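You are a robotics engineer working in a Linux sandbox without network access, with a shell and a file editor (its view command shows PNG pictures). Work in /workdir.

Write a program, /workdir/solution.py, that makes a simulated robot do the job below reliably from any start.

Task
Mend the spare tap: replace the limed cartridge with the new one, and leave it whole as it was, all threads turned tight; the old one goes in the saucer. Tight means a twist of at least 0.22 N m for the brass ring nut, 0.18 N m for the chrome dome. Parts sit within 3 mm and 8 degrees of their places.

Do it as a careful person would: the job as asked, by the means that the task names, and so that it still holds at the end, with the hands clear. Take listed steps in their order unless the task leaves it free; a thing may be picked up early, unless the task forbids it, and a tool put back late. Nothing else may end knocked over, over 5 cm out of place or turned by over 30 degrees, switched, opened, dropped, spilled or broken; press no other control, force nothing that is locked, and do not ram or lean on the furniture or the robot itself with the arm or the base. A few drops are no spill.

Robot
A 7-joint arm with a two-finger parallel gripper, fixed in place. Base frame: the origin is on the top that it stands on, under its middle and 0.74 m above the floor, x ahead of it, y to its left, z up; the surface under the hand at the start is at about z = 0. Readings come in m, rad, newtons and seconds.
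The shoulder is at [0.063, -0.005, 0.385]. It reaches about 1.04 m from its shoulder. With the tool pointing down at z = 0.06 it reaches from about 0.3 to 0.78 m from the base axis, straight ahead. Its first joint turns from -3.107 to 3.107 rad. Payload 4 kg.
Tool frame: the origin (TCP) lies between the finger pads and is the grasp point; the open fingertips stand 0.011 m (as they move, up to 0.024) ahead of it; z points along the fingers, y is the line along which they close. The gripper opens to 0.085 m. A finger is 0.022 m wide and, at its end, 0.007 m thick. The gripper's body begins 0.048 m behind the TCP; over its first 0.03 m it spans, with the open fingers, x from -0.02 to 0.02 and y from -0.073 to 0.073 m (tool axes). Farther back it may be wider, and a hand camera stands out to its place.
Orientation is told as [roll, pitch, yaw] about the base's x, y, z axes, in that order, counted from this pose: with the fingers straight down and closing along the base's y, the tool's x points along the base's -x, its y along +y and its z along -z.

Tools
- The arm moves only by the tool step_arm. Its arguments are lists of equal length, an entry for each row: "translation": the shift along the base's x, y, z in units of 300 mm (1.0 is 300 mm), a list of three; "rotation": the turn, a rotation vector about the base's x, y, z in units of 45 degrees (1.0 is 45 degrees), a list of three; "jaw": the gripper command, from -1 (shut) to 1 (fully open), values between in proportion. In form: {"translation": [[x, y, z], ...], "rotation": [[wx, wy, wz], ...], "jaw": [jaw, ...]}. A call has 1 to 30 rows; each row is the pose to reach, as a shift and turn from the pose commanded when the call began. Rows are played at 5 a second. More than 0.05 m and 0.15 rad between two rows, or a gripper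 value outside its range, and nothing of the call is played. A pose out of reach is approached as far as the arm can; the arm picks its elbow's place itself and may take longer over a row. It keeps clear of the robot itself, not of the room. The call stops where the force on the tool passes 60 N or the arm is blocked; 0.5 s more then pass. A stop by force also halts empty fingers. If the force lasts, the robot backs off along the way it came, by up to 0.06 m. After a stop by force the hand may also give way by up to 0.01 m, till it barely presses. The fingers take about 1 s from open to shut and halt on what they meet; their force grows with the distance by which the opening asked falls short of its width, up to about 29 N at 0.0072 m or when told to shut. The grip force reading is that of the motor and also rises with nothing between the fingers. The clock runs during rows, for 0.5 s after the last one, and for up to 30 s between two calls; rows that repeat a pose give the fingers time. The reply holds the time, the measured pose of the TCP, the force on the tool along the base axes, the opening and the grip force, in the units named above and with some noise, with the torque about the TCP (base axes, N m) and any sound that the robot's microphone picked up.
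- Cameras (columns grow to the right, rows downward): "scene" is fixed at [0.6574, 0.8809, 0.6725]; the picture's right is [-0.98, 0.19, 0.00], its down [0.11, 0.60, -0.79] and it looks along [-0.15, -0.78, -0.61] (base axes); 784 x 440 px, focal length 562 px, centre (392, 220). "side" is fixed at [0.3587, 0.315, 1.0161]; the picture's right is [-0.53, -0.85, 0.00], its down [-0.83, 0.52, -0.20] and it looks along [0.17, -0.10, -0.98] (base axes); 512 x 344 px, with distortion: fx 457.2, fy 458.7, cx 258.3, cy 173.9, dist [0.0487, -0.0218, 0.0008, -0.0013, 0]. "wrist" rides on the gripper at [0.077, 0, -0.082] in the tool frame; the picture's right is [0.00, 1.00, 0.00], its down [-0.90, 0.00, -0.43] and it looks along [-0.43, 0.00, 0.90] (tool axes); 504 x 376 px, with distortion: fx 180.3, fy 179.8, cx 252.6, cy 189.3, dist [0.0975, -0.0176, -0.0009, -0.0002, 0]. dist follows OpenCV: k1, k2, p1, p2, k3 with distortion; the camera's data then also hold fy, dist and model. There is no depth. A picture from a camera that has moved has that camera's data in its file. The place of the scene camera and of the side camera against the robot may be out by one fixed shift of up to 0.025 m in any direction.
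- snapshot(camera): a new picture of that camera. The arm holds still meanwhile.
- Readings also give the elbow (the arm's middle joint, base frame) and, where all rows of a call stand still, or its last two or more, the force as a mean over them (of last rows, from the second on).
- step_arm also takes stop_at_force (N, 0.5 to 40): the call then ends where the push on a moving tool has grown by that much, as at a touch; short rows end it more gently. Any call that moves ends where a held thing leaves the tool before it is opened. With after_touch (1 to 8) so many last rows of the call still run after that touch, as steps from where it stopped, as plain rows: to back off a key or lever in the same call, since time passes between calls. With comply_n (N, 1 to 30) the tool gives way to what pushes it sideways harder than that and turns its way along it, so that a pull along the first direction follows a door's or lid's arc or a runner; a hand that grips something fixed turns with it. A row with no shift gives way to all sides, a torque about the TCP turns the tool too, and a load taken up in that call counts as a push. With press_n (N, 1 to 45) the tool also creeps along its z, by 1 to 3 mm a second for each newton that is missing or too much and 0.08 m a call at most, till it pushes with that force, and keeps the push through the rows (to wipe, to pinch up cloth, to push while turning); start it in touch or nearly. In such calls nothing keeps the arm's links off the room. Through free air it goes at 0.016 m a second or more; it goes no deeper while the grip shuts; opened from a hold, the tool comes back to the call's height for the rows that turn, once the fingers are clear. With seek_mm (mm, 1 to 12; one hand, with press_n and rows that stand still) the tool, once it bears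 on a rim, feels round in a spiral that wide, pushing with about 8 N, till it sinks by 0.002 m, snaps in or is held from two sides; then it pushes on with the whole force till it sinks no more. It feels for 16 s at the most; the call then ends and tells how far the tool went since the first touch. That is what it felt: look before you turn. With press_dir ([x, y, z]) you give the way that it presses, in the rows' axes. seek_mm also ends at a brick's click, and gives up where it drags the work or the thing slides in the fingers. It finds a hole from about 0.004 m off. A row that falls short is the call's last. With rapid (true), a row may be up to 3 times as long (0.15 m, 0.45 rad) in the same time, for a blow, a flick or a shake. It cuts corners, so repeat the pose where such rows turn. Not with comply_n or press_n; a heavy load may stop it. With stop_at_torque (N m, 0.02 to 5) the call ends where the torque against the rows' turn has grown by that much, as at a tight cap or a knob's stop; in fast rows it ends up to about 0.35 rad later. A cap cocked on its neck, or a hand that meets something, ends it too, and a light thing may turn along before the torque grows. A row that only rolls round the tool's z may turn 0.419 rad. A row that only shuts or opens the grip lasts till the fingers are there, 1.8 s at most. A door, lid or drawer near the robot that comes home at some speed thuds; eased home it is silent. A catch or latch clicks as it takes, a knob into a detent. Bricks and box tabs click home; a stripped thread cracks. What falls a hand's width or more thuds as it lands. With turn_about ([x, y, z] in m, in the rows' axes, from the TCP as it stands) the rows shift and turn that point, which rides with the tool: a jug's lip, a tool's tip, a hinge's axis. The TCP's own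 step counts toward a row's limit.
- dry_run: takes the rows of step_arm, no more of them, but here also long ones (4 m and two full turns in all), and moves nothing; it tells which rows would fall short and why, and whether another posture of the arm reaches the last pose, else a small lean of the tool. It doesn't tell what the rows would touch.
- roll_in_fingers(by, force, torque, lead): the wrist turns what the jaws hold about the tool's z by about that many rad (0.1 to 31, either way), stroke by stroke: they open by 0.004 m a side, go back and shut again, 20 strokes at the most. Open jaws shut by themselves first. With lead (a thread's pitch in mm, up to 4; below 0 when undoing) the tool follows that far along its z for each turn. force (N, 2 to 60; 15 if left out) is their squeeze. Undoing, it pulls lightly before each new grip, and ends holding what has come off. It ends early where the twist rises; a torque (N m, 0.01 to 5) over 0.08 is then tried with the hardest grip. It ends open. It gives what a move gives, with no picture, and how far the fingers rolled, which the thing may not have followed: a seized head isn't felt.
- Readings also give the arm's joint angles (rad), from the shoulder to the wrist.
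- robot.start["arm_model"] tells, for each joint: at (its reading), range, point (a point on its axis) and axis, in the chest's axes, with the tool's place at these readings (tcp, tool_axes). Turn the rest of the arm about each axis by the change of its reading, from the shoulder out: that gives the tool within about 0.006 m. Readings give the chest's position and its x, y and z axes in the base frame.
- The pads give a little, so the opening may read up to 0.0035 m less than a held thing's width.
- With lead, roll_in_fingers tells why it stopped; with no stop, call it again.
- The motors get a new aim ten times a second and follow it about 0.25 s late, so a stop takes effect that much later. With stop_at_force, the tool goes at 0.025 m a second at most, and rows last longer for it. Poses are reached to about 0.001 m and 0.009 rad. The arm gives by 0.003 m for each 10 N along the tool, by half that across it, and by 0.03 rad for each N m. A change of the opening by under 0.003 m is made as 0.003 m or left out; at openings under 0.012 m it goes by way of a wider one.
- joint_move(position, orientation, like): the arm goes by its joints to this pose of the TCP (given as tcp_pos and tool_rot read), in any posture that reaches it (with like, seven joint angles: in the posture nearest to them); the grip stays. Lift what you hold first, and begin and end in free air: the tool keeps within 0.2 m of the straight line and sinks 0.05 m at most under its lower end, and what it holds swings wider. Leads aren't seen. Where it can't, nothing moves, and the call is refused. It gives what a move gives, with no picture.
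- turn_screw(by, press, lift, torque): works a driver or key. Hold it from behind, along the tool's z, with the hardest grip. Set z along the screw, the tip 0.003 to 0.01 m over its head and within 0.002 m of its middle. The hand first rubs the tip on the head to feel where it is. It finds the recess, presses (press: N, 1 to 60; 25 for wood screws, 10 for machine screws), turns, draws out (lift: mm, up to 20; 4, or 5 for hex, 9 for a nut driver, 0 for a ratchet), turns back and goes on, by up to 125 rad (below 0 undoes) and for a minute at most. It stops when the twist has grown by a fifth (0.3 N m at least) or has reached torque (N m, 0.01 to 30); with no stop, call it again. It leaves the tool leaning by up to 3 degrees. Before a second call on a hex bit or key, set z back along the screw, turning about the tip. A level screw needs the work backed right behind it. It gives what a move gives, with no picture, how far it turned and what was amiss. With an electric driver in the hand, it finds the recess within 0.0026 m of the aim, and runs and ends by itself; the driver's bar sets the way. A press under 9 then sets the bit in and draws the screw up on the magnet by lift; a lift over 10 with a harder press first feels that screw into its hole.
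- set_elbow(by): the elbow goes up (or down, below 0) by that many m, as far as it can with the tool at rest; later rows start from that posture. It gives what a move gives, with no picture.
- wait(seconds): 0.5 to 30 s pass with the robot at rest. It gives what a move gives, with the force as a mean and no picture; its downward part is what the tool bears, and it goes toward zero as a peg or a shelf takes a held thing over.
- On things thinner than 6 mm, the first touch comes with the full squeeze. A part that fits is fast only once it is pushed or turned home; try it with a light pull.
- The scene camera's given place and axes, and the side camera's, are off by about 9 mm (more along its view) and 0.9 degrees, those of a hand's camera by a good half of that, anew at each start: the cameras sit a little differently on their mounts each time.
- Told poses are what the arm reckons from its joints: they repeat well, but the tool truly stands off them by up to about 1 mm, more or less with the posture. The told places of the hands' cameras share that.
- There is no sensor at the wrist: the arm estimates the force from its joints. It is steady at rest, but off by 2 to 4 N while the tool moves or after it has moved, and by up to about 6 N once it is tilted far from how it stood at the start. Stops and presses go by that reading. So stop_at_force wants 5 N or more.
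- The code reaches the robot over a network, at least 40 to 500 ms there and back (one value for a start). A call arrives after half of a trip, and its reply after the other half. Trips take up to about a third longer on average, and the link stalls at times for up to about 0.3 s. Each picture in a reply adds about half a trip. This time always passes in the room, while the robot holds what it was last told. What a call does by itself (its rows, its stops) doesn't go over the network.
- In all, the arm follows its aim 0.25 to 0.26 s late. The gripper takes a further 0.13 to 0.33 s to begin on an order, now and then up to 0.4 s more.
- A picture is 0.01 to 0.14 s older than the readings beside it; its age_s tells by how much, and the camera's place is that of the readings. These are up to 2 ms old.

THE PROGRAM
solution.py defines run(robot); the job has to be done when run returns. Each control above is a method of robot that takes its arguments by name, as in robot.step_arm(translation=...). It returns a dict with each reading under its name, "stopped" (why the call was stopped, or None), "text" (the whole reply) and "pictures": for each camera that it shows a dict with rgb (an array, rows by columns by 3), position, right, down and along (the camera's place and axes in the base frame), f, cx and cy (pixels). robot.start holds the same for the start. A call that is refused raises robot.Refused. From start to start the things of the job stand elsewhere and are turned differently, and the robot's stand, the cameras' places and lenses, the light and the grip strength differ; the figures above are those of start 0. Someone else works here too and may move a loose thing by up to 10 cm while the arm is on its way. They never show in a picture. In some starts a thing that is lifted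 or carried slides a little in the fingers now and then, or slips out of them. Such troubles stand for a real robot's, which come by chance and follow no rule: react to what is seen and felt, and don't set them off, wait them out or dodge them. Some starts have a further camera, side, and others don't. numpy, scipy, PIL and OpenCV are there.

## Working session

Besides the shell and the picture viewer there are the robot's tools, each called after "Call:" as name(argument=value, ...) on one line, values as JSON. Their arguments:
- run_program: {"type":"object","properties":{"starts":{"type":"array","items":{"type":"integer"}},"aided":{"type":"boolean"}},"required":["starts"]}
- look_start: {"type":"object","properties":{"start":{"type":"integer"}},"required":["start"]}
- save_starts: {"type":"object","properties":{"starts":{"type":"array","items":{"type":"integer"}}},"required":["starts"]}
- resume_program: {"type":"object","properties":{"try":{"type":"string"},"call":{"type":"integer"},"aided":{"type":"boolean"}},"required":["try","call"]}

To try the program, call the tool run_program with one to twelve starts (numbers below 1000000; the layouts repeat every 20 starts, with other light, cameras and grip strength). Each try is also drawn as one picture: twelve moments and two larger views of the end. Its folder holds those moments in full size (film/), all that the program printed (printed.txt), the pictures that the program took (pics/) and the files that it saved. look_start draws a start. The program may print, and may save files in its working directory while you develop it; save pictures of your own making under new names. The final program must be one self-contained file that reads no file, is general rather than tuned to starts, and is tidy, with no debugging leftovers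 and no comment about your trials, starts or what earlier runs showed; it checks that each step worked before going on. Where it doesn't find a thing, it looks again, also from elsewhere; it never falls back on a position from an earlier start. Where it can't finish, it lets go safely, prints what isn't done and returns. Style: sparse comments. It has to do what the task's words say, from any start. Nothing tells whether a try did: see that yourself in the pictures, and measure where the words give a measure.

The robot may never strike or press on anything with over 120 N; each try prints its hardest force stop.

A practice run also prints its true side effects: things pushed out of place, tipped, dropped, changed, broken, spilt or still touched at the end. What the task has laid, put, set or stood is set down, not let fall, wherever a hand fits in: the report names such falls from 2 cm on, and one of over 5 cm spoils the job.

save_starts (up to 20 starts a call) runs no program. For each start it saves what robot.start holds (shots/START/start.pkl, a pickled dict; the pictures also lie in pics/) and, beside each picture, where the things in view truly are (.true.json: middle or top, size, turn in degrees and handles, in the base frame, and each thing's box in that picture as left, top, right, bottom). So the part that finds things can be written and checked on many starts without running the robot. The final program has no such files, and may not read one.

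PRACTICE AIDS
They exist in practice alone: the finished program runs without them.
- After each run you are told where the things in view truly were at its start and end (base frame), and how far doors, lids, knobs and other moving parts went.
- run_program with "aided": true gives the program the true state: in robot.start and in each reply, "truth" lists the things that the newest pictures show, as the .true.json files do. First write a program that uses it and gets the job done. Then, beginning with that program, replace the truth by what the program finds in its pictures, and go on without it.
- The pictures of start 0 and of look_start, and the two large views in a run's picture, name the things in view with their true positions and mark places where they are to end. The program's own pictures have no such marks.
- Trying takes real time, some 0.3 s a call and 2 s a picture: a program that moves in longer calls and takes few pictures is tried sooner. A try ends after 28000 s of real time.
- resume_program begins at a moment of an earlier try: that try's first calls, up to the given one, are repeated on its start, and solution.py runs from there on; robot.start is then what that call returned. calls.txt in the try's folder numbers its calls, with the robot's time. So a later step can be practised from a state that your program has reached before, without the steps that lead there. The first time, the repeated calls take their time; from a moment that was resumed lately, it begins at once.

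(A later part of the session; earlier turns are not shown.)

```bash
cd /workdir/dev/src; cat i_hand.py
```

```text
TURNING_LEAN, TIPPING = -.45, .87


def grip_on(middle, floor, heading, lean, width):
    """The grip with the TCP as near to middle as the floor lets the fingertips come."""
    back = max(floor + tip_depth(lean) + .002 - middle[2], 0.) / np.cos(lean)
    return Grip(middle - back * attitude(heading, lean)[:, 2], heading, lean, min(width + .02, WIDE_OPEN))


def tips_at(p, heading, lean, opening):
    """The grip with the lowest edge of the fingertips at p."""
    ahead = max(TCP_TO_TIPS * np.sin(lean) - .011 * np.cos(lean), 0)
    return Grip(p + up(tip_depth(lean)) - ahead * way(heading), heading, lean, opening)


def upright_grip(part, heading, lean=0.):
    return tips_at(part.pose.p + up(part.grip - TCP_TO_TIPS), heading, lean, part.width + .025)


def is_lying(pose):
    return abs(pose.axes[2, 2]) < .5


def carrying_grips(part):
    """All the ways to take a part as it lies."""
    pose = part.pose
    axis, waist = bearing(pose.axes[:, 2]), pose(up(part.waist))
    if is_lying(pose):
        ways = [(pose(up(part.height / 2)), axis + PI / 2, part.height)]
        ways += [(waist, axis, 2 * part.radius)] * (not part.has_handle)
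    else:
        twists = steps(.4, .2) if part.has_handle else steps(PI / 2, .26)
        ways = [(waist, pose.yaw + twist, 2 * part.radius) for twist in twists]
    if part.has_handle:
        ways += [(pose(point), pose.yaw, .002 if is_lying(pose) else .009) for point in HANDLE]
    return [grip_on(middle, part.shape.lowest(pose), heading + side, lean, width)
            for middle, heading, width in ways for side in (0, PI) for lean in (TURNING_LEAN, 0., .3, .55, .8)]


def righting_grips(part):
    """The ways to give a part a quarter turn towards upright; the lever's grips go on to where it is tipped and left."""
    pose = part.pose
    axis, waist, floor = bearing(pose.axes[:, 2]), pose(up(part.waist)), part.shape.lowest(pose)
    if is_lying(pose) and part.has_handle:
        rim, ways = flat(pose.p, floor), []
        for side in (1, -1):
            grip = grip_on(waist, floor + part.radius, axis - side * PI / 2, 0., part.height)
            tipped = grip._replace(p=rim + turned(side * TIPPING * way(grip.heading)) @ (grip.p - rim), bank=side * TIPPING)
            ways.append([grip, tipped, tipped.moved(up(.008) - .04 * way(axis), 0.)])
        return ways
    if is_lying(pose):
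        headings = [axis]
    else:
        headings = (pose.yaw + (np.array([.4, -.4]) if part.has_handle else steps(PI, .3))) if pose.tilt > 1 else []
    return [[grip_on(waist + .01 * way(heading), floor, heading, TURNING_LEAN, 2 * part.radius)] for heading in headings]


def dragging_grips(part, bench):
    """The ways to draw a part into the open under the shut fingertips, each from its first grip to its last."""
    waist, shifts = part.pose(up(part.waist)), .06 * way(steps(PI, .3))
    room = np.minimum(bench.room(waist + shifts, part), 2 * bench.room(waist + shifts / 2, part)).clip(None, .07)
    by = shifts[np.argmax(room - (abs(norm(flat(waist - SHOULDER)[:2] + shifts[:, :2]) - .5) - .15).clip(0))]
    top = flat(waist, part.pose(part.shape.points)[:, 2].max())
    grips = [tips_at(top, azimuth(top) + turn, lean, 0.) for turn in steps(2.4, .3) for lean in (0., .55, .8, 1.)]
    return [[grip, grip.moved(by, 0.)] for grip in grips]


class Hand:
    """Takes, carries and sets down the parts; hold is the pose of the held one in the tool's frame."""

    def __init__(self, arm, eyes):
        self.arm, self.eyes = arm, eyes
        self.part = self.hold = self.width = self.lean = self.square = None
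        self.tried = []

    @property
    def pose(self):
        return Pose(self.arm.tool(self.hold.p), self.arm.tool.axes @ self.hold.axes)

    @property
    def twist(self):
        """By how much the hand's heading differs from the way that the part points."""
        return -bearing(attitude(0., self.lean) @ self.hold.axes[:, 0])

    def close_on(self, part, grip, above):
        arm, p = self.arm, grip.p
        arm.opening, part.stands = grip.opening, False
        self.tried.append(grip)
        arm.travel(flat(p, min(p[2] + above, TRAVEL)), grip.heading, grip.lean)
        arm.centre_over(p)
        if arm.lower(p[2]) > p[2] + .003:
            raise Trouble(f'the fingers met something over the {part.name}')
        arm.centre_over(p)
        tool = arm.tool
        arm.set_fingers(0.)
        if arm.gap < .002:
            raise Trouble(f'the fingers did not find the {part.name}')
        self.hold = Pose(tool.local(part.pose.p), tool.axes.T @ part.pose.axes)
        self.part, self.width, self.lean, self.square = part, arm.gap, grip.lean, False

    def grasp(self, part, grip):
        self.close_on(part, grip, .038)
        if abs(self.width - part.width) > .0025:
            self.part = None
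            raise Trouble(f'the fingers did not close on the {part.name}')
        self.hold.p[1], self.square = 0., not grip.lean
        self.tried.pop()

    def holding(self):
        return self.part and abs(self.arm.gap - self.width) < (.0025 if self.square else .4 * self.width)

    def check(self):
        if not self.holding():
            raise Trouble(f'the {self.part.name} has left the fingers')

    def lift(self):
        arm, part = self.arm, self.part
        start = arm.aim.p
        arm.go(start + up(.009), step=.0015, rest=2)
        if arm.height < start[2] + .005 or part.in_tap and not arm.go(start + up(.04), step=.002, stop_at_force=9):
            arm.go(flat(start, max(start[2], arm.height - .009)), step=.003)
            self.part = None
            raise Trouble(f'the {part.name} does not come free')
        part.in_tap, part.pose = False, None
        arm.rise(TRAVEL)
        self.check()

    def see_foot(self):
        """A part may slide in the fingers: see how far it stands out now, and give the height of its lowest point."""
        arm, part = self.arm, self.part
        self.check()
        if self.square:
            self.hold.p[2] = part.grip + .007
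            _, pose = fit([arm.look()], part.shape, self.pose, [shift(up(1.))], [(.011, .001)])
            self.hold.p[2] = arm.tool.local(pose.p)[2]
        return part.shape.lowest(self.pose)

    def underside(self, heading, lean):
        """From the TCP to the point under the part's waist, level with its lowest point."""
        axes = attitude(heading, lean)
        pose = Pose(axes @ self.hold.p, axes @ self.hold.axes)
        return flat(pose(up(self.part.waist)), self.part.shape.lowest(pose))

    def bring(self, p, heading, lean, above):
        """Hold the part that high over p; gives the height of the tool with the part at p."""
        arm = self.arm
        if norm(flat(p - self.pose.p)) > .01 or lean != arm.lean:
            arm.travel(flat(p - self.underside(heading, lean), TRAVEL), heading, lean)
        self.see_foot()
        goal = p - self.underside(heading, lean)
        arm.go(goal + up(above), heading, lean)
        arm.centre_over(p, self.hold(up(self.part.waist)))
        self.check()
        return goal[2]

    def release(self):
        part, arm, pose = self.part, self.arm, self.pose
        if not part.in_tap:
            part.pose = part.shape.resting(flat(pose(part.shape.middle)), yawed(pose.yaw) if pose.tilt < .5 else pose.axes)
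        self.part, part.stands = None, self.square
        arm.set_fingers(self.width + .025)
        arm.rise(0., slowly=.003)
        arm.go(arm.aim(up(-.04)), step=.01)

    def set_down(self, p, heading, lean):
        """Gives False, with the part still held, where it meets something on the way down."""
        z = self.bring(p, heading, lean, .07)
        self.arm.lower(z - .012)
        if self.see_foot() > p[2] + (.012 if self.square else .03):
            return False
        self.release()
        return True

    def park(self, turn=0., later=()):
        """Set the part down in the open, with the hand leaning further by turn and with room for the later grips.

        These are told from the place under the part, with the hand's heading at zero.
        """
        bench, part, lean = self.eyes.bench, self.part, self.lean + turn
        for _ in range(4):
            grip = Grip(-self.underside(0., lean), 0., lean, self.width + .025)
            p, heading = bench.parking(part, [grip, grip._replace(p=grip.tool(up(-.04))), *later], -self.twist)
            bench.shunned.append(p)
            if self.set_down(p, heading, lean):
                bench.shunned.pop()
                return
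            self.lift()
        raise Trouble(f'there is no free place for the {part.name}')

    def tip_over(self, tipped, left):
        """Tip the held lever over the rim of its foot, and draw the fingers out from under it."""
        arm = self.arm
        arm.rise(arm.height + .008)
        arm.go(tipped.p + up(.008), bank=tipped.bank, swing=.08)
        arm.lower(tipped.p[2])
        self.part = None
        arm.set_fingers(self.width + .008)
        arm.go(arm.aim.p + left.p - tipped.p, step=.004)
        arm.go(arm.aim.p + up(.06))
        arm.go(flat(arm.aim.p, TRAVEL), bank=0.)
        arm.withdraw()

    def drag(self, first, last):
        arm = self.arm
        arm.opening = 0.
        self.tried.append(first)
        arm.travel(flat(first.p, TRAVEL), first.heading, first.lean)
        arm.lower(first.p[2] - .015)
        arm.go(flat(last.p, arm.height), step=.004, press_n=7, press_dir=[0, 0, -1])
        arm.withdraw()
        arm.set_fingers(WIDE_OPEN)

    def easiest(self, part, ways):
        """The best of several runs of grips, with its merit; grips like those that were tried count for less."""
        def merit(grip):
            alike = sum(np.exp(-norm(grip.p - old.p) / .015 - norm((grip.tool.axes - old.tool.axes).ravel()))
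                        for old in self.tried)
            return self.eyes.bench.ease(grip, part) - .01 * abs(grip.lean) - .05 * alike

        def off_centre(grip):
            return max(norm(flat(grip.p - part.pose.p)) - .025, 0)

        return best([(-9., None)] + [(min(map(merit, grips)) - .25 * off_centre(grips[0]), grips) for grips in ways])

    def rearrange(self, part):
        """Bring a part that lies badly one step nearer to standing upright in the open."""
        pose, ways = part.pose, righting_grips(part)
        merit, grips = self.easiest(part, ways)
        if merit > 0 and (len(grips) == 1 or part.shape.lowest(pose) < .003):
            self.close_on(part, grips[0], TRAVEL)
            if grips[1:]:
                self.tip_over(*grips[1:])
            else:
                self.lift()
                self.park(PI / 2)
            return
        merit, (grip,) = self.easiest(part, [[grip] for grip in carrying_grips(part)])
        dragging, grips = self.easiest(part, dragging_grips(part, self.eyes.bench))
        if merit < min(dragging - .03, 0):
            self.drag(*grips)
            return
        self.close_on(part, grip, TRAVEL)
        self.lift()
        later = min(ways, key=lambda one: abs(wrap(one[0].heading - grip.heading)), default=[])
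        self.park(0., [one.moved(-flat(pose(up(part.waist))), 0.).moved(np.zeros(3), -grip.heading) for one in later])

    def pick_off_tap(self, part):
        """A part that is nowhere on the table may have fallen back on to the tap, and may hang there askew."""
        tap = self.eyes.find_tap()
        least = .008 if 'cartridge' in part.name else 2 * part.radius - .004
        for z in (part.seat + min(part.grip, .06) + .003, .183):
            part.pose = Pose(tap.p + up(z - min(part.grip, .06)), tap.yaw)
            with suppress(Trouble):
                self.close_on(part, Grip(tap.p + up(z), tap.yaw), .038)
            if self.part and self.width > least:
                part.in_tap = True
                self.lift()
                self.park()
                return
            self.part = part.pose = None
            self.let_go()
        raise Trouble(f'the {part.name} was not found')

    def fetch(self, part):
        """Have a loose part stand upright where the hand can take it, and know just where."""
        for _ in range(10):
            if part.stands and self.eyes.inspect(part):
                return
            self.eyes.search(part)
            if not part.pose:
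                self.pick_off_tap(part)
                continue
            awkward = sum(norm(flat(grip.p - part.pose.p)) < .015 for grip in self.tried[-3:]) > 1
            part.stands = not awkward and part.pose.tilt < .1 and part.pose.p[2] < .003 and self.eyes.inspect(part)
            if part.stands:
                return
            self.rearrange(part)
        raise Trouble(f'the {part.name} does not come to stand')

    def let_go(self):
        """Put down what is still held, and get the hand clear."""
        if self.holding() and not self.part.in_tap:
            self.arm.withdraw()
            self.park()
        self.part = None
        with suppress(Trouble):
            self.arm.set_fingers(self.arm.opening or self.arm.gap + .016)
        self.arm.withdraw()
```

```bash
cd /workdir/dev/src; cat j_job.py; cat ../debug.py
```

```text
ATTEMPTS = 15


class Job:
    def __init__(self, robot):
        self.arm = Arm(robot)
        self.lever, self.dome, self.nut, self.old, self.new = self.parts = make_parts()
        self.eyes = Eyes(self.arm, self.parts)
        self.hand = Hand(self.arm, self.eyes)
        self.laid_in_saucer = False

    @property
    def bench(self):
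        return self.eyes.bench

    def survey(self):
        if not self.bench:
            self.eyes.survey()
        self.hand.fetch(self.new)
        self.eyes.find_saucer()

    def holds_fast(self):
        """Try the held part with a light pull."""
        arm = self.arm
        start = arm.tool.p
        arm.go(flat(arm.aim.p, start[2] + .004), step=.0015, rest=2)
        fast = arm.height - start[2] < .002
        if fast:
            arm.go(flat(arm.aim.p, start[2]))
        return fast

    def grip_afresh(self, z, wrist=None):
        """Let go of a part on the tap and take it again, at that height and with that turn of the wrist."""
        arm = self.arm
        arm.set_fingers(self.hand.width + .018)
        arm.go(flat(arm.aim.p, z))
        if wrist is not None:
            arm.roll(wrist - arm.wrist)
        arm.centre_over(self.bench.tap.p)
        arm.set_fingers(0.)
        self.hand.check()

    def unscrew(self, part):
        arm = self.arm
        for stroke in range(8):
            if not self.holds_fast():
                return
            part.threaded = max(part.threaded, stroke * 5.2)
            self.grip_afresh(arm.height, -2.6)
            arm.go(flat(arm.aim.p, arm.height + .0015))
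            arm.roll(5.2)
            self.hand.check()
            arm.go(flat(arm.aim.p, arm.height))
        raise Trouble(f'the {part.name} does not come off')

    def take(self, part, lean=0.):
        """Get a part into the hand, from the tap or from wherever it stands."""
        if part.in_tap:
            tap = self.eyes.find_tap()
            part.pose = Pose(tap.p + up(part.seat), tap.yaw)
        else:
            self.hand.fetch(part)
        tap, pose = self.bench.tap, part.pose
        if part.has_handle:
            twists = steps(.4, .2)
        else:
            twists = steps(PI, .2) if part.pitch else np.arange(4) * PI / 2
        twist = max(twists, key=lambda twist: (
            self.bench.ease(upright_grip(part, pose.yaw + twist, lean), part)
            - .02 * abs(twist) * part.has_handle
            - .004 * abs(wrap(pose.yaw + twist - self.arm.heading))
            - .05 * (abs(wrap(tap.yaw + twist - azimuth(tap.p))) > 2.8 and not part.pitch)))
        try:
            self.hand.grasp(part, upright_grip(part, pose.yaw + twist, lean))
        except Trouble:
            if part.in_tap:
                part.in_tap, part.pose = False, None
            raise
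        if part.in_tap and part.pitch:
            self.unscrew(part)
        self.hand.lift()

    def take_off(self, part):
        if part.in_tap:
            self.take(part)
            self.hand.park()
        self.hand.fetch(part)

    def discard(self, part):
        hand = self.hand
        if self.laid_in_saucer and self.eyes.saucer_is_filled():
            return
        self.laid_in_saucer = False
        self.take(part, reaching_lean(self.bench.saucer.p))
        self.eyes.find_saucer(hand.lean)
        saucer = self.bench.saucer.p
        if not hand.set_down(saucer + up(.005), azimuth(saucer), hand.lean):
            raise Trouble('the cartridge met something over the saucer')
        if not self.eyes.saucer_is_filled():
            raise Trouble('the cartridge is not in the saucer')
        self.laid_in_saucer = True

    def insert(self, part):
        arm, hand, tap = self.arm, self.hand, self.bench.tap
        heading = tap.yaw + hand.twist
        if part.pitch:
            heading = max(steps(PI, .2), key=lambda one: self.bench.ease(Grip(tap(up(part.seat + part.grip)), one)))
        tries = [(np.zeros(3), 0.)] + [(.0018 * way(heading + k * PI / 2), 0.) for k in range(4)]
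        tries += [(np.zeros(3), turn) for turn in (.07, -.07) if not part.pitch]
        for offset, turn in tries:
            z = hand.bring(tap.p + offset + up(part.seat), heading + turn, 0., .04)
            arm.lower(z - .005)
            if hand.see_foot() < part.seat + .007:
                part.in_tap = True
                return
            arm.rise(z + .04, slowly=.004)
        raise Trouble(f'the {part.name} does not go on')

    def tighten(self, part):
        arm, rolled = self.arm, 0.
        self.grip_afresh(part.seat + part.grip + .003)
        arm.lower(arm.height - .005)
        for _ in range(6):
            rolled += arm.roll_in_fingers(by=25, force=30, lead=part.pitch * 1000, torque=.3)
            if arm.reply['stopped'] and rolled > part.threaded - 1:
                break
        else:
            raise Trouble(f'the {part.name} does not run down its thread')
        self.grip_afresh(part.seat + part.grip + .001, 1.)
        arm.go(turn=-.35, swing=.02, stop_at_torque=.5)
        if not self.holds_fast():
            raise Trouble(f'the {part.name} has not taken the thread')

    def press_home(self, part):
        arm = self.arm
        self.grip_afresh(part.seat + part.grip + .002)
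        for _ in range(3):
            if 'snap' not in arm.heard:
                arm.go(flat(arm.aim.p, part.seat + part.grip - .014), stop_at_force=35)
            if 'snap' in arm.heard:
                arm.go(flat(arm.aim.p, part.seat + part.grip))
                return
            arm.go(flat(arm.aim.p, part.seat + part.grip + .006), step=.002)
        raise Trouble(f'the {part.name} does not snap on')

    def put_on(self, part):
        if not part.in_tap:
            self.eyes.find_tap()
        self.take(part)
        self.arm.heard = ''
        self.insert(part)
        if part.pitch:
            self.tighten(part)
        if part is self.lever:
            self.press_home(part)
        self.hand.release()
        if part is self.lever and not self.eyes.lever_sits_right():
            raise Trouble('the lever does not sit as it did')

    def attempt(self, name, step, *arguments):
        for _ in range(ATTEMPTS):
            try:
                step(*arguments)
                return True
            except (Trouble, self.arm.robot.Refused) as trouble:
                print(f'{name}: {trouble}')
            for _ in range(3):
                with suppress(Trouble, self.arm.robot.Refused):
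                    self.hand.let_go()
                    break
        return False

    def run(self):
        plan = [('find the things', self.survey)]
        plan += [(f'take off the {part.name}', self.take_off, part) for part in (self.lever, self.dome, self.nut)]
        plan += [('put the old cartridge in the saucer', self.discard, self.old)]
        plan += [(f'fit the {part.name}', self.put_on, part) for part in (self.new, self.nut, self.dome, self.lever)]
        plan += [('see that the old cartridge is still in the saucer', self.discard, self.old)]
        while plan and self.attempt(*plan[0]):
            plan.pop(0)
        if plan:
            print('Not done:', '; '.join(name for name, *_ in plan))
        else:
            self.arm.rise(CLEAR)
            print('Done.')


def run(robot):
    Job(robot).run()

# ---------------- debug wrapper (not part of the final program) ----------------
import pickle, traceback, time, builtins
np.set_printoptions(precision=4, suppress=True, linewidth=250)
LOG = open('log.txt', 'w'); META = []; TRUTH = {}; DEPTH = [0]; JOB = [None]; NPIC = [0]; STACK = []
TN = {'lever': 'chrome lever', 'dome': 'chrome dome', 'nut': 'brass ring nut', 'old cartridge': 'limed cartridge', 'new cartridge': 'new cartridge'}
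def log(*a): builtins.print(' ' * len(STACK), *a, file=LOG, flush=True)
def print(*a): builtins.print(*a); log('PRINT', *a)
def fmt(x):
    if isinstance(x, Pose): return 'P(%.4f %.4f %.4f y%.1f t%.0f)' % (*x.p, np.degrees(x.yaw), np.degrees(x.tilt))
    if isinstance(x, Part): return x.name
    if isinstance(x, Grip): return 'G(%.4f %.4f %.4f h%.2f l%.2f o%.3f b%.2f)' % (*x.p, *x[1:])
    if isinstance(x, (float, np.floating)): return '%.4f' % x
    if isinstance(x, (tuple, list)): return '(' + ' '.join(fmt(y) for y in x[:6]) + ')'
    if isinstance(x, np.ndarray): return str(x) if x.size < 12 else 'arr'
    if isinstance(x, (View, Shape, Job, Eyes, Arm, Bench, Hand)): return ''
    return str(x)[:40]
class Proxy:
    def __init__(s, robot): s.r = robot; s.start = robot.start; s.Refused = robot.Refused; s.last = {}; s.note(robot.start); s.t = 0; s.n = 0
    def note(s, o):
        for t in o.get('truth') or []:
            TRUTH[t['name']] = t
            v = (t.get('centre', t.get('top')), t.get('yaw'), t.get('tilt')); l = s.last.get(t['name'])
            held = JOB[0] and JOB[0].hand.part and TN[JOB[0].hand.part.name] == t['name']
            if not l or norm(np.subtract(v[0], l[0])) > .0019 or abs(wrap(np.radians((v[1] or 0) - (l[1] or 0)))) > .03 or abs((v[2] or 0) - (l[2] or 0)) > 1:
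                log('TRUTH', 'held' if held else '', t['name'], v); s.last[t['name']] = v
    def __getattr__(s, name):
        def call(**kw):
            try: o = getattr(s.r, name)(**kw); s.n += 1
            except s.Refused as e: log('REFUSED', name, str(e)[:200]); raise
            s.note(o)
            if name == 'snapshot':
                j = JOB[0]; a = j.arm; NPIC[0] += 1; pic = o['pictures'][kw['camera']]
                META.append(dict(n=NPIC[0], stack=list(STACK), pic={k: v for k, v in pic.items() if k != 'rgb'}, png=cv2.imencode('.png', pic['rgb'])[1], p=a.tool.p, R=a.tool.axes, gap=a.gap, mount=a.mount, shift=np.median(a.camera_shifts, 0) if a.camera_shifts else np.zeros(3),
                                 held=j.hand.part and j.hand.part.name, hold=j.hand.hold and (j.hand.hold.p.copy(), j.hand.hold.axes), truth=dict(TRUTH), seen=[t['name'] for t in o.get('truth') or []]))
                log('pic', NPIC[0])
            else:
                skip = ('time', 'tcp_pos', 'tool_rot', 'contact_force', 'torque:', 'finger_gap', 'gripper_force', 'joint', 'elbow', 'chest', 'mean force')
                ex = ' // '.join(l for l in o['text'].split('\n') if not l.startswith(skip)); s.t = o['time']
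                log('.', s.n, name, {k: v for k, v in kw.items() if k not in ('translation', 'rotation', 'jaw', 'position', 'orientation', 'like')} or '', 't', o['time'], o['tcp_pos'], 'F', o['contact_force'], 'Tz', o['torque'][2], 'gap', o['finger_gap'], 'q7', o['joint angles'][6], 'el %.2f' % (np.subtract(o['elbow'], SHOULDER) @ way(azimuth(np.array(o['tcp_pos'])) + PI / 2)), ex[:200])
            return o
        return call
def trace(owner, name):
    f = owner[name] if isinstance(owner, dict) else getattr(owner, name)
    def g(*a, **k):
        label = name + ' ' + ' '.join(x.name for x in a if isinstance(x, Part))
        if not isinstance(owner, dict): log('>', name, fmt(a))
        STACK.append(label.strip()); t0 = time.process_time()
        try: r = f(*a, **k)
        finally: STACK.pop()
        if r is not None: log('<', name, fmt(r), 'cpu %.1f' % (time.process_time() - t0))
        return r
    if isinstance(owner, dict): owner[name] = g
    else: setattr(owner, name, g)
for n in ('find_mark', 'calibrate', 'find_key', 'fit_resting'):
    if n in globals(): trace(globals(), n)
for n, f in list(vars(Eyes).items()):
    if callable(f) and not isinstance(f, staticmethod) and n not in ('__init__', 'look_round', 'sweep', 'look_down_on', 'look_out_at', 'look_from', 'try_look', 'board_guesses', 'saucer_guesses', 'odd_spots'): trace(Eyes, n)
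for n, f in list(vars(Job).items()):
    if callable(f) and not isinstance(f, staticmethod) and n not in ('__init__', 'run', 'attempt'): trace(Job, n)
for n, f in list(vars(Hand).items()):
    if callable(f) and n not in ('__init__', 'holding', 'check', 'underside', 'easiest'): trace(Hand, n)
_fit = fit
def fit(*a):
    r = _fit(*a)
    if not STACK[-1].startswith('fit_resting'): log('fit', fmt(r))
    return r
trace(Bench, 'parking')
HOOKS = []
def after(owner, name, hook):
    f = getattr(owner, name)
    def g(self, *a, **k):
        r = f(self, *a, **k); hook(self, *a); return r
    setattr(owner, name, g)
def before(owner, name, hook):
    f = getattr(owner, name)
    def g(self, *a, **k):
        hook(self, *a); return f(self, *a, **k)
    setattr(owner, name, g)
def extra_look(tag):
    def hook(self, *a):
        STACK.append(tag); JOB[0].arm.look(); STACK.pop()
    return hook
def run(robot):
    proxy = Proxy(robot); job = JOB[0] = Job(proxy)
    try: job.run()
    except Exception: log(traceback.format_exc()); builtins.print(traceback.format_exc()[-200:])
    finally:
        builtins.print('t', proxy.t, 'calls', proxy.n, 'pics', NPIC[0])
        b = job.eyes.bench
        pickle.dump(dict(meta=META, tap=b and (b.tap.p, b.tap.yaw), saucer=b and b.saucer.p, bare=b and b.bare, middle=b and b.middle), open('meta.pkl', 'wb'))
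```

```bash
cd /workdir; cat dev/hooks.py; cat dev/brief.py; cat dev/lib.py; cat dev/pics.py; cat dev/scores.py; ls runs | tail -5; ls runs/034*
```

```text
# --- drops on to the tap
def drill(job):
    arm, hand, eyes = job.arm, job.hand, job.eyes
    rng = np.random.default_rng(int(arm.robot.start['pictures']['wrist']['rgb'].sum()))
    job.attempt('survey', job.survey)
    def side_views(tag):
        STACK.append(tag)
        p = job.bench.tap.p
        v = list(itertools.islice(filter(None, (eyes.look_from(p + up(.15), azimuth(p) + t) for t in np.radians([180, 60, -60, 120, -120, 0]))), 3))
        STACK.pop()
    for part, n in zip(job.parts, (1, 4, 4, 2)):
        for k in range(n):
            def toss():
                job.take(part); tap = job.bench.tap
                arm.travel(flat(tap.p + np.r_[rng.normal(0, .002, 2), 0], TRAVEL), arm.heading)
                z = rng.uniform(max(.2, part.seat + part.grip + .035), .235)
                arm.go(flat(arm.aim.p, z - .012))
                rows = [Pose(flat(arm.aim.p, z + .02 * i), arm.aim.axes) for i in range(2)]
                arm.opening = hand.width + .016; arm.play(rows + rows[-1:] * 4)
                hand.part = None; arm.withdraw()
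            if not job.attempt('toss', toss): return
            side_views('ontap ' + part.name)
            t = TRUTH[TN[part.name]]; c = np.array(t['centre']); off = flat(c - job.bench.tap.p); on = c[2] > .1 and norm(off) < .05
            msg = '%s z%.3f r%.0f t%s' % (part.name[:4], c[2], norm(off) * 1000, t.get('tilt'))
            if on:
                heading = job.bench.tap.yaw
                if norm(off) > .003 and part.pitch: heading = min(bearing(off) + np.array([0, PI]), key=lambda h: abs(wrap(h - azimuth(c))))
                z = max(c[2] + .014, part.seat + part.grip + .002) if part.pitch else part.seat + min(part.grip, .06) + .003
                p = flat(c if part.pitch else job.bench.tap.p, z)
                part.pose = Pose(flat(p, c[2] - part.height / 2), heading)
                def pick():
                    hand.close_on(part, Grip(p, heading), .038); part.in_tap = True; hand.lift(); hand.park()
                try: pick(); msg += ' w%.1f' % (hand.width * 1000)
                except Trouble as e: msg += ' !' + str(e)[-20:]; part.in_tap = False; part.pose = None; hand.let_go()
            else:
                part.pose = Pose(flat(c)) if c[2] > 0 and norm(off) > .03 else None
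            builtins.print(msg, end='; ')
            if not job.attempt('fetch', hand.fetch, part): return
        side_views('bare ' + part.name)
Job.run = drill
_attempt = Job.attempt
def attempt(self, name, step, *a):
    if self.arm.robot.t > 4500: return False
    return _attempt(self, name, step, *a)
Job.attempt = attempt
ATTEMPTS = 3
import sys,re
run,start=sys.argv[1:3]; lo=int(sys.argv[3]) if len(sys.argv)>3 else 0; hi=int(sys.argv[4]) if len(sys.argv)>4 else 10**9
n=0; pend={}
for l in open(f'/workdir/runs/{run}_start{start}/log.txt'):
    s=l.strip()
    m=re.match(r'\. (\d+) ',s)
    if m: n=int(m.group(1))
    if not lo<=n<=hi: continue
    if s.startswith('TRUTH'):
        name=re.sub(r'TRUTH +(held )?','',s).split(' (')[0]; pend[name]=s[6:]; continue
    keep=re.match(r'PRINT|REFUSED|> (drag|tip_over|close_on|pick_off_tap|park )|< (examine|inspect|parking)|< set_down False',s) or ("stopped in" in s and "force on the tool changed" not in s) or 'out of reach' in s or 'leant' in s
    if s.startswith('< fit_resting') and '-f' in sys.argv: keep=True
    if keep:
        for v in pend.values(): print('      T',v)
        pend={}
        if s.startswith('. '): s=re.sub(r' F \[.*?gap','gap',s).replace('out of reach, approached as far as the arm can','OOR')
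        print(n,re.sub(r' +',' ',re.sub(r' cpu.*','',s))[:260])
import sys,glob,pickle,os,json
for f in sorted(glob.glob('/workdir/dev/src/*.py')): exec(open(f).read())
np.set_printoptions(precision=2, suppress=True, linewidth=200)
def show(v, curves, centre, half=60, sc=6, gain=1.0, col=(0,255,0), txt=''):
    u = v.pixel(centre).round().astype(int); x0, y0 = np.clip(u - half,-190,560)
    im = cv2.copyMakeBorder(v.rgb, 300, 300, 300, 300, 0)[y0 + 300:y0 + 300 + 2 * half, x0 + 300:x0 + 300 + 2 * half]
    im = cv2.resize(np.clip(im * float(gain), 0, 255).astype(np.uint8), None, fx=sc, fy=sc, interpolation=cv2.INTER_CUBIC)[:, :, ::-1].copy()
    for cv in curves:
        for p in (v.pixel(cv) - [x0, y0] + .5) * sc - .5:
            cv2.circle(im, tuple(map(int, np.round(p))), 1, col, -1)
    if txt: cv2.putText(im,txt,(3,14),0,.45,(0,255,255),1)
    return im
def tile(ims, cols, out='/tmp/a.png'):
    h = max(i.shape[0] for i in ims); w = max(i.shape[1] for i in ims)
    M = np.zeros((h * ((len(ims) + cols - 1) // cols), w * cols, 3), np.uint8)
    for k, i in enumerate(ims): M[k // cols * h:k // cols * h + i.shape[0], k % cols * w:k % cols * w + i.shape[1]] = i
    cv2.imwrite(out, M)
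def over(v,shape,pose): return pose(shape.outline(pose.local(v.camera.p))[0])
def oldrun(d,mount=np.zeros(6)):
    F=sorted(glob.glob(d+'/*.pkl')); D=[pickle.load(open(f,'rb')) for f in F]
    sh=np.mean([View(x['pic']).tool().p-x['p'] for x in D],0); out={}
    for f,x in zip(F,D):
        v=View(x['pic'],sh,mount); v.d=x; out[f.split('/')[-1][3:-4]]=v
    return out

TN = {'lever': 'chrome lever', 'dome': 'chrome dome', 'nut': 'brass ring nut', 'old cartridge': 'limed cartridge', 'new cartridge': 'new cartridge'}
PARTS={p.name:p for p in make_parts()}
def runs(*ids): return sorted(sum([glob.glob('/workdir/runs/%s_*'%a) for a in ids],[]),key=lambda d:(d.split('/')[-1][:3],int(d.split('start')[1])))
def meta(d):
    M=pickle.load(open(d+'/meta.pkl','rb'))['meta']
    for m in M: m['run']=d.split('/')[-1].replace('start',''); m['tag']='/'.join(m['stack']); m['final_mount']=M[-1]['mount']
    return M
def view(m,rows=HAND_ROW):
    return View(dict(m['pic'],rgb=cv2.imdecode(m['png'],1)),m['shift'],m['final_mount'],rows)
def true_pose(m,name):
    """upright only"""
    t=m['truth'][TN[name]]; y=np.radians(t['yaw']); c=np.array(t['centre']); h=PARTS[name].height
    c=c+{'lever':.0365,'new cartridge':-.0012,'old cartridge':-.0012}.get(name,0)*way(y)
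    return Pose(c-up(h/2),y+PI), t.get('tilt') or 0
def true_tap(m):
    t=m['truth']['spare tap body']; y=np.radians(t['yaw']); return Pose(flat(np.array(t['centre'])+.0468*way(y)),y+PI)
exec(open('/workdir/dev/lib.py').read())
d='/workdir/runs/%s_start%s'%tuple(sys.argv[1:3]); M=meta(d)
ims=[]
for k in sys.argv[3:]:
    m=M[int(k)-1]; im=cv2.imdecode(m['png'],1)[:,:,::-1].copy(); cv2.putText(im,k+' '+m['tag'][-30:],(3,14),0,.45,(0,255,255)); ims.append(im)
tile(ims,3)
import sys,re,glob,ast,numpy as np
TN={'lever':'chrome lever','dome':'chrome dome','nut':'brass ring nut','old cartridge':'limed cartridge','new cartridge':'new cartridge'}
res={}
for d in sorted(sum([glob.glob('runs/%s_*'%a) for a in sys.argv[1:]],[])):
    T={}; cur=None; fits=[]; npic=0
    for l in open(d+'/log.txt'):
        m=re.match(r' *TRUTH (held)? ?(.*?) (\(.*\))$',l)
        if m: T[m[2].strip()]=ast.literal_eval(m[3])
        if '> examine' in l: fits=[]; npic=0
        if re.match(r' *pic ',l): npic+=1
        m=re.match(r' *< fit_resting \(([\d.]+) P\((\S+) (\S+) (\S+) y(\S+) t(\d+)',l)
        if m: fits.append([float(x) for x in m.groups()])
        m=re.match(r' *< examine (.*) cpu',l)
        if m and fits:
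            f=max(fits); t=T.get(TN[m[1]])
            if not t: continue
            dist=np.hypot(f[1]-t[0][0],f[2]-t[0][1]); ok=dist<(.05 if m[1] in('lever',) or 'cart' in m[1] else .03) and abs(f[5]-t[2])<25
            res.setdefault((m[1],int(round(f[5]/90)*90),ok),[]).append((round(f[0],2),npic))
for k in sorted(res): v=sorted(res[k]); print(k,len(v),' '.join('%.2f%s'%(s,'' if n==3 else '/%d'%n) for s,n in (v[:9] if k[2] else v[-9:])), 'med %.2f'%np.median([s for s,n in v]))
034_start87
034_start88
034_start89
034_start90
034_start91
runs/034_start80:
calls.txt
film
film.png
log.txt
meta.pkl
pics
printed.txt
solution.py

runs/034_start82:
calls.txt
film
film.png
log.txt
meta.pkl
pics
printed.txt
solution.py

runs/034_start83:
calls.txt
film
film.png
log.txt
meta.pkl
pics
printed.txt
solution.py

runs/034_start84:
calls.txt
film
film.png
log.txt
meta.pkl
pics
printed.txt
solution.py

runs/034_start86:
calls.txt
film
film.png
log.txt
meta.pkl
pics
printed.txt
solution.py

runs/034_start87:
calls.txt
film
film.png
log.txt
meta.pkl
pics
printed.txt
solution.py

runs/034_start88:
calls.txt
film
film.png
log.txt
meta.pkl
pics
printed.txt
solution.py

runs/034_start89:
calls.txt
film
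film.png
log.txt
meta.pkl
pics
printed.txt
solution.py

runs/034_start90:
calls.txt
film
film.png
log.txt
meta.pkl
pics
printed.txt
solution.py

runs/034_start91:
calls.txt
film
film.png
log.txt
meta.pkl
pics
printed.txt
solution.py
```

```bash
cd /workdir; for s in 80 82 83 84 86 87 88 89 90 91; do echo "== $s"; head -c 900 runs/034_start$s/printed.txt; done
```

```text
== 80
leve z0.012 r152 t176; dome z0.140 r0 t0 w54.0; dome z0.152 r12 t32 w54.0; dome z0.152 r13 t32 w53.6; dome z0.140 r0 t0 w54.0; nut z0.138 r0 t0 w47.7; nut z0.138 r0 t0 w48.5; nut z0.138 r0 t0 w48.5; nut z0.145 r4 t18 w47.7; old  z0.033 r131 t0; fetch: the old cartridge was not found
fetch: the old cartridge was not found
fetch: the old cartridge was not found
t 4505.2 calls 1366 pics 228
== 82
leve z0.064 r84 t0;  see_foot
    self.check()
    ~~~~~~~~~~^^
  File "solution.py", line 1180, in check
    raise Trouble(f'the {self.part.name} has left the fingers')
<run_path>.Trouble: the dome has left the fingers

t 687.6 calls 278 pics 41
== 83
leve z0.162 r40 t31 w42.0; dome z0.154 r7 t18 w53.5; dome z0.151 r6 t16 w54.0; toss: the move was stopped (left the tool)
dome z0.140 r1 t0 !pped (left the tool); dome z0.152 r13 t31 w54.3; nut z0.145 r3 t18 w50.4; nut z0.138 r1 t0 w47.9; nut z0.145 r4 t19 w48.4; nut z0.145 r5 t21 w48.7; old  z0.153 r18 t59 w38.9; fetch: the old cartridge was not found
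old  z0.156 r15 t41 w34.7; t 3649.7 calls 1329 pics 179
== 84
leve z0.167 r39 t21 w41.9; dome z0.152 r12 t33 w54.1; dome z0.152 r13 t33 w53.5; dome z0.153 r8 t24 w54.1; dome z0.152 r13 t31 w54.1; nut z0.145 r4 t21 w47.5; nut z0.138 r1 t0 w48.5; nut z0.145 r4 t21 w48.5; nut z0.138 r1 t0 w48.5; old  z0.153 r19 t62 w38.0; old  z0.155 r16 t48 w37.3; t 2638.1 calls 1040 pics 132
== 86
leve z0.016 r171 t0; dome z0.153 r13 t33 w53.2; dome z0.153 r13 t33 w53.7; dome z0.152 r12 t32 w53.9; dome z0.153 r13 t33 w53.7; nut z0.138 r0 t0 w47.5; nut z0.138 r0 t0 w48.4; nut z0.138 r0 t0 w48.4; nut z0.138 r0 t0 w48.0; old  z0.158 r8 t17 w37.2; old  z0.154 r18 t54 w53.9; t 2659.4 calls 943 pics 126
== 87
leve z0.017 r197 t152; fetch: the move was stopped (out of reach)
fetch: the move was stopped (out of reach)
fetch: the fingers met something over the lever
t 394.6 calls 151 pics 30
== 88
leve z0.045 r145 t90; fetch: the lever was not found
fetch: the lever was not found
fetch: the lever was not found
t 1664.8 calls 537 pics 126
== 89
leve z0.016 r198 t0; dome z0.140 r0 t0 w53.6; dome z0.140 r0 t0 w54.0; dome z0.152 r12 t32 w54.0; dome z0.152 r14 t33 w53.3; nut z0.138 r0 t0 w47.7; nut z0.138 r0 t0 w48.5; nut z0.138 r0 t0 w48.5; toss: the move was stopped (left the tool)
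nut z0.138 r0 t0 w48.5; old  z0.158 r12 t31 w38.1; old  z0.154 r3 t10 w34.4; t 2068.2 calls 905 pics 127
== 90
leve z0.169 r38 t17 w41.9; dome z0.153 r13 t32 w54.1; dome z0.140 r0 t0 w53.1; dome z0.153 r9 t25 w53.1; dome z0.140 r0 t0 w52.8; nut z0.145 r4 t20 w48.6; nut z0.145 r4 t20 w47.7; nut z0.138 r0 t0 w47.7; nut z0.145 r2 t13 w49.6; old  z0.158 r13 t33 w38.4; old  z0.152 r17 t71 w51.8; t 2544.1 calls 966 pics 129
== 91
leve z0.167 r38 t23 w42.0; dome z0.140 r1 t0 w52.8; dome z0.140 r1 t0 w53.2; dome z0.140 r1 t0 w53.9; dome z0.153 r8 t20 w53.9; nut z0.138 r1 t0 w47.9; nut z0.145 r4 t19 w47.6; nut z0.138 r1 t0 w48.3; nut z0.145 r3 t21 w47.9; old  z0.139 r2 t0 w24.8; old  z0.154 r2 t10 w34.3; t 1978.4 calls 869 pics 117
```

```bash
cd /workdir; python3 dev/brief.py 034 80 -f | tail -45 | cut -c1-170
```

```text
Traceback (most recent call last):
  File "/workdir/dev/brief.py", line 2, in <module>
    run,start=sys.argv[1:3]; lo=int(sys.argv[3]) if len(sys.argv)>3 else 0; hi=int(sys.argv[4]) if len(sys.argv)>4 else 10**9
                                ~~~^^^^^^^^^^^^^
ValueError: invalid literal for int() with base 10: '-f'
```

```bash
cd /workdir; python3 dev/brief.py 034 80 780 900 -f | cut -c1-170 | head -50; grep -n "> examine" runs/034_start80/log.txt | sed -n 10,20p
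```

```text
785 < fit_resting (0.4731 P(0.3805 0.3731 0.0244 y-144.1 t176))
785 < fit_resting (0.4198 P(0.3628 0.3824 0.0265 y-38.9 t90))
785 < fit_resting (1.5110 P(0.3786 0.3741 0.0000 y-4.1 t0))
785 < fit_resting (0.4024 P(0.4040 0.3608 0.0170 y164.2 t90))
785 < examine nut
789 < inspect True
791 < inspect True
791 > close_on ( nut G(0.3785 0.3740 0.0235 h1.16 l0.00 o0.073 b0.00) 0.0380)
      T held brass ring nut ([0.495, 0.192, 0.145], -67.0, 18)
      T  limed cartridge ([0.497, 0.192, 0.139], -106.0, 0)
814 > close_on ( nut G(0.4950 0.1920 0.1590 h0.41 l0.00 o0.085 b0.00) 0.0380)
      T held brass ring nut ([0.495, 0.192, 0.221], -67.0, 18)
822 > park ()
822 < parking ([0.3783 0.3734 0. ] 0.8696)
      T  brass ring nut ([0.38, 0.374, 0.01], -40.0, 0)
844 < fit_resting (0.4580 P(0.3814 0.3731 0.0244 y-143.4 t176))
844 < fit_resting (0.4258 P(0.3785 0.3628 0.0000 y-2.8 t0))
844 < fit_resting (1.5286 P(0.3797 0.3738 0.0000 y1.5 t0))
844 < fit_resting (0.3951 P(0.4036 0.3583 0.0170 y159.0 t90))
844 < examine nut
848 < inspect True
863 > close_on ( old cartridge G(0.4983 0.1935 0.1800 h6.01 l0.00 o0.034 b0.00) 0.0380)
1060:   > examine ( [0.4223 0.3335 0.    ])
1164:   > examine ( [0.3785 0.3739 0.    ])
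1268:   > examine ( [0.3785 0.3741 0.    ])
1375:   > examine ( [0.3789 0.373  0.    ])
1458:   > examine ( [0.393 0.272 0.   ])
1488:   > examine ( [0.4743 0.2375 0.    ])
1509:   > examine ( [0.5063 0.1975 0.    ])
1531:   > examine ( [0.6703 0.0935 0.    ])
1551:   > examine ( [0.3863 0.3295 0.    ])
1620:   > examine ( [0.4743 0.2415 0.    ])
1642:   > examine ( [0.3943 0.2655 0.    ])
```

```bash
cd /workdir; python3 dev/brief.py 034 82 0 900 -f | cut -c1-200 | head -90
```

```text
      T  spare tap body ([0.61, 0.098, 0.067], -137.0, 0)
      T  new cartridge ([0.432, 0.038, 0.033], -129.0, 0)
      T  chrome dome ([0.576, 0.066, 0.137], -137.0, 0)
      T  chrome lever ([0.602, 0.091, 0.173], -137.0, 0)
      T  scrap ([0.809, 0.334, 0.005], -114.0, None)
      T  spare tap leaflet ([0.634, -0.165, 0.133], -134.0, 0)
      T  saucer ([0.809, 0.334, 0.011], -114.0, 0)
52 < inspect True
61 > close_on ( lever G(0.5755 0.0658 0.1810 h0.75 l0.00 o0.067 b0.00) 0.0380)
      T held chrome lever ([0.601, 0.146, 0.064], -130.0, 0)
      T  brass ring nut ([0.576, 0.066, 0.134], -137.0, 0)
      T  limed cartridge ([0.575, 0.065, 0.139], -137.0, 0)
94 < fit_resting (0.6041 P(0.6167 0.1602 0.0205 y-139.9 t90))
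94 < fit_resting (1.0368 P(0.5778 0.1169 0.0475 y49.1 t0))
94 < fit_resting (0.4171 P(0.5836 0.1367 0.0170 y-117.3 t90))
94 < fit_resting (0.4574 P(0.5986 0.1059 0.0645 y145.5 t90))
94 < examine lever
94 > drag ( G(0.5737 0.1305 0.1006 h-1.28 l1.00 o0.000 b0.00) G(0.5295 0.1710 0.1006 h-1.28 l1.00 o0.000 b0.00))
      T  chrome lever ([0.59, 0.157, 0.064], -128.0, 0)
118 < fit_resting (0.4712 P(0.5837 0.1590 0.0205 y55.3 t90))
118 < fit_resting (1.0186 P(0.5678 0.1272 0.0475 y52.5 t0))
118 < fit_resting (0.3614 P(0.6239 0.0684 0.0170 y157.5 t90))
118 < fit_resting (0.3714 P(0.5534 0.1413 0.0645 y-52.4 t90))
118 < examine lever
118 > drag ( G(0.5544 0.1321 0.1006 h-0.35 l1.00 o0.000 b0.00) G(0.5102 0.1726 0.1006 h-0.35 l1.00 o0.000 b0.00))
      T  chrome lever ([0.587, 0.16, 0.064], -126.0, 0)
142 < fit_resting (0.5526 P(0.5489 0.1509 0.0205 y47.2 t90))
142 < fit_resting (0.9743 P(0.5662 0.1299 0.0475 y54.2 t0))
142 < fit_resting (0.3986 P(0.6124 0.1637 0.0170 y-125.5 t90))
142 < fit_resting (0.4000 P(0.5197 0.0800 0.0645 y65.8 t90))
142 < examine lever
142 > close_on ( lever G(0.5680 0.1376 0.0759 h1.35 l-0.45 o0.062 b0.00) 0.2350)
      T held chrome lever ([0.588, 0.161, 0.223], -126.0, 0)
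152 > park ( 0.0000 ())
152 < parking ([0.4355 0.1958 0. ] 0.4841)
      T held chrome lever ([0.472, 0.199, 0.016], -175.0, 0)
178 < fit_resting (0.9309 P(0.4362 0.1953 0.0000 y5.2 t0))
178 < fit_resting (0.3237 P(0.4252 0.1948 0.0170 y1.0 t90))
178 < examine lever
181 < inspect True
194 > close_on ( dome G(0.5756 0.0655 0.1450 h0.15 l0.00 o0.078 b0.00) 0.0380)
      T held chrome dome ([0.576, 0.066, 0.14], 42.0, 0)
264 > close_on ( dome G(0.5760 0.0660 0.1540 h0.75 l0.00 o0.085 b0.00) 0.0380)
      T held chrome dome ([0.576, 0.066, 0.14], 43.0, 0)
273 . 273 step_arm {'stop_at_force': 9} t 678.3 [0.5764, 0.0654, 0.186]gap 0.04 q7 0.541 el -0.03 stopped in row 12: the held thing left the tool; the commanded pose is now the measured one
      T  spare tap body ([0.579, 0.064, 0.067], -138.0, 0)
      T  new cartridge ([0.281, 0.109, 0.033], -156.0, 0)
      T  brass ring nut ([0.544, 0.033, 0.134], -138.0, 0)
      T held chrome dome ([0.544, 0.033, 0.14], 42.0, 0)
      T  limed cartridge ([0.543, 0.032, 0.139], -138.0, 0)
275 . 275 step_arm t 681.1 [0.5766, 0.0657, 0.236]gap 0.0 q7 0.548 el -0.03 stopped in row 3: the held thing left the tool; the commanded pose is now the measured one
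277 > park ()
277 < parking ([0.5956 0.2855 0. ] 0.4920)
```

```bash
cd /workdir; grep -n "^ *\. 25[0-9] \|^ *\. 26[0-9] \|^ *\. 27[0-8] " runs/034_start82/log.txt | head -1; awk '/\. 243 /,/\. 277 /' runs/034_start82/log.txt | cut -c1-220 | head -70
```

```text
395: . 250 step_arm  t 636.0 [0.5759, 0.0658, 0.1932] F [-1.4, 1.9, -2.0] Tz 0.1 gap 0.0536 q7 2.224 el -0.10 
   . 243 step_arm  t 622.4 [0.5755, 0.0649, 0.1516] F [-0.5, 1.7, -0.7] Tz 0.02 gap 0.054 q7 2.201 el -0.10 
   . 244 step_arm  t 623.4 [0.5756, 0.0648, 0.1516] F [-0.5, 1.5, -1.0] Tz 0.01 gap 0.054 q7 2.199 el -0.09 
   > holds_fast ()
    TRUTH held chrome dome ([0.576, 0.066, 0.147], 34.0, 0)
    . 245 step_arm  t 625.7 [0.5755, 0.0649, 0.1563] F [0.2, 2.1, -1.3] Tz -0.04 gap 0.054 q7 2.203 el -0.09 
   < holds_fast False cpu 0.0
  > lift ()
   TRUTH held chrome dome ([0.576, 0.066, 0.155], 34.0, 0)
   . 246 step_arm  t 628.8 [0.5758, 0.0647, 0.1648] F [0.9, 2.0, -1.9] Tz -0.03 gap 0.054 q7 2.208 el -0.10 
   TRUTH held chrome dome ([0.576, 0.066, 0.187], 34.0, 0)
   . 247 step_arm {'stop_at_force': 9} t 632.8 [0.5755, 0.0648, 0.1959] F [-0.9, 1.8, -0.8] Tz -0.05 gap 0.054 q7 2.229 el -0.10 
   TRUTH held chrome dome ([0.577, 0.066, 0.227], 39.0, 0)
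   . 248 step_arm  t 633.8 [0.5763, 0.0647, 0.2364] F [0.1, 1.5, -1.6] Tz -0.04 gap 0.0536 q7 2.257 el -0.09 
 . 249 step_arm  t 634.8 [0.5758, 0.0659, 0.2356] F [-0.2, 1.4, -1.7] Tz -0.06 gap 0.0536 q7 2.253 el -0.09 
 TRUTH held chrome dome ([0.576, 0.067, 0.184], 39.0, 0)
 . 250 step_arm  t 636.0 [0.5759, 0.0658, 0.1932] F [-1.4, 1.9, -2.0] Tz 0.1 gap 0.0536 q7 2.224 el -0.10 
 TRUTH held chrome dome ([0.576, 0.066, 0.14], 42.0, 0)
 . 251 step_arm  t 637.8 [0.5752, 0.0661, 0.2253] F [-2.6, 0.1, -1.3] Tz -0.06 gap 0.0708 q7 2.244 el -0.10 
 . 252 step_arm  t 638.9 [0.5759, 0.0661, 0.2284] F [-1.8, -0.3, -0.9] Tz -0.12 gap 0.0708 q7 2.246 el -0.09 
 . 253 step_arm  t 639.9 [0.5759, 0.0659, 0.2356] F [-1.5, 0.5, -0.6] Tz -0.02 gap 0.0708 q7 2.251 el -0.09 
 . 254 step_arm  t 641.3 [0.5756, 0.0662, 0.3307] F [-0.8, -0.6, -1.2] Tz -0.06 gap 0.0708 q7 2.311 el -0.09 
 . 255 joint_move  t 648.6 [0.5743, 0.067, 0.3302] F [-3.1, -0.6, -0.4] Tz 0.02 gap 0.0708 q7 0.049 el 0.01 
  . 256 step_arm  t 652.0 [0.4766, 0.1299, 0.2347] F [-1.1, 0.0, 0.6] Tz -0.01 gap 0.0708 q7 -1.468 el 0.06 
  . 257 step_arm {'stop_at_force': 8.0} t 653.2 [0.4766, 0.1299, 0.2237] F [0.2, 1.1, 0.5] Tz 0.08 gap 0.0708 q7 -1.456 el 0.06 
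  pic 39
  . 259 step_arm  t 654.3 [0.4766, 0.1298, 0.2351] F [1.0, 0.3, -2.0] Tz -0.05 gap 0.0708 q7 -1.466 el 0.06 
  . 260 step_arm  t 657.9 [0.5374, 0.1246, 0.2349] F [-1.1, 3.7, -1.7] Tz 0.02 gap 0.0708 q7 0.038 el -0.01 
  . 261 step_arm {'stop_at_force': 8.0} t 659.1 [0.537, 0.1248, 0.2231] F [-0.7, 1.8, -0.6] Tz 0.13 gap 0.0708 q7 0.037 el -0.01 
  pic 40
  . 263 step_arm  t 660.5 [0.5365, 0.1251, 0.2671] F [-2.0, 0.3, -1.1] Tz -0.04 gap 0.0708 q7 0.037 el -0.01 
  . 264 step_arm  t 662.0 [0.5688, -0.0234, 0.267] F [-0.9, 3.0, -1.2] Tz 0.1 gap 0.0708 q7 0.049 el 0.00 
  pic 41
 > close_on ( dome G(0.5760 0.0660 0.1540 h0.75 l0.00 o0.085 b0.00) 0.0380)
  . 266 step_arm  t 664.4 [0.5767, 0.0658, 0.235] F [0.6, -0.2, -1.3] Tz -0.07 gap 0.0852 q7 0.55 el -0.03 
  . 267 step_arm {'stop_at_force': 8.0} t 666.8 [0.5763, 0.0655, 0.1921] F [-2.1, -0.1, -1.0] Tz 0.13 gap 0.0852 q7 0.543 el -0.03 
  . 268 step_arm {'stop_at_force': 6.0} t 669.1 [0.576, 0.0654, 0.1538] F [1.0, 2.4, -0.8] Tz -0.01 gap 0.0852 q7 0.536 el -0.03 
  . 269 step_arm  t 670.1 [0.5765, 0.0669, 0.1544] F [0.5, 2.0, -1.4] Tz -0.07 gap 0.0852 q7 0.534 el -0.03 
  . 270 step_arm  t 671.1 [0.576, 0.0654, 0.1539] F [0.5, 2.8, -1.6] Tz -0.06 gap 0.0852 q7 0.536 el -0.03 
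  . 271 step_arm  t 673.1 [0.5757, 0.0657, 0.1541] F [-0.1, 2.6, -1.6] Tz -0.09 gap 0.0532 q7 0.536 el -0.03 
 > lift ()
  TRUTH held chrome dome ([0.576, 0.066, 0.149], 42.0, 0)
  . 272 step_arm  t 675.5 [0.5762, 0.0658, 0.1628] F [-3.1, 2.0, -3.8] Tz -0.09 gap 0.0532 q7 0.538 el -0.03 
  TRUTH held chrome dome ([0.576, 0.066, 0.14], 43.0, 0)
  . 273 step_arm {'stop_at_force': 9} t 678.3 [0.5764, 0.0654, 0.186] F [-0.9, 0.8, -1.5] Tz -0.12 gap 0.04 q7 0.541 el -0.03 stopped in row 12: the held thing left the tool; the commanded pose is now the measured one
 > let_go ()
  . 274 step_arm  t 679.5 [0.5759, 0.0657, 0.1859] F [-0.1, 3.7, -6.0] Tz -0.12 gap 0.0088 q7 0.543 el -0.03 
  TRUTH  spare tap body ([0.579, 0.064, 0.067], -138.0, 0)
  TRUTH  new cartridge ([0.281, 0.109, 0.033], -156.0, 0)
  TRUTH  brass ring nut ([0.544, 0.033, 0.134], -138.0, 0)
  TRUTH held chrome dome ([0.544, 0.033, 0.14], 42.0, 0)
  TRUTH  limed cartridge ([0.543, 0.032, 0.139], -138.0, 0)
  . 275 step_arm  t 681.1 [0.5766, 0.0657, 0.236] F [-1.8, -0.9, -0.1] Tz 0.09 gap 0.0 q7 0.548 el -0.03 stopped in row 3: the held thing left the tool; the commanded pose is now the measured one
  . 276 step_arm  t 682.5 [0.5765, 0.066, 0.3304] F [-1.0, 2.1, -1.4] Tz 0.0 gap 0.0 q7 0.56 el -0.03 
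  . 277 joint_move  t 684.9 [0.5766, 0.0659, 0.33] F [0.4, 2.9, 0.8] Tz 0.02 gap 0.0 q7 0.044 el 0.01 
```

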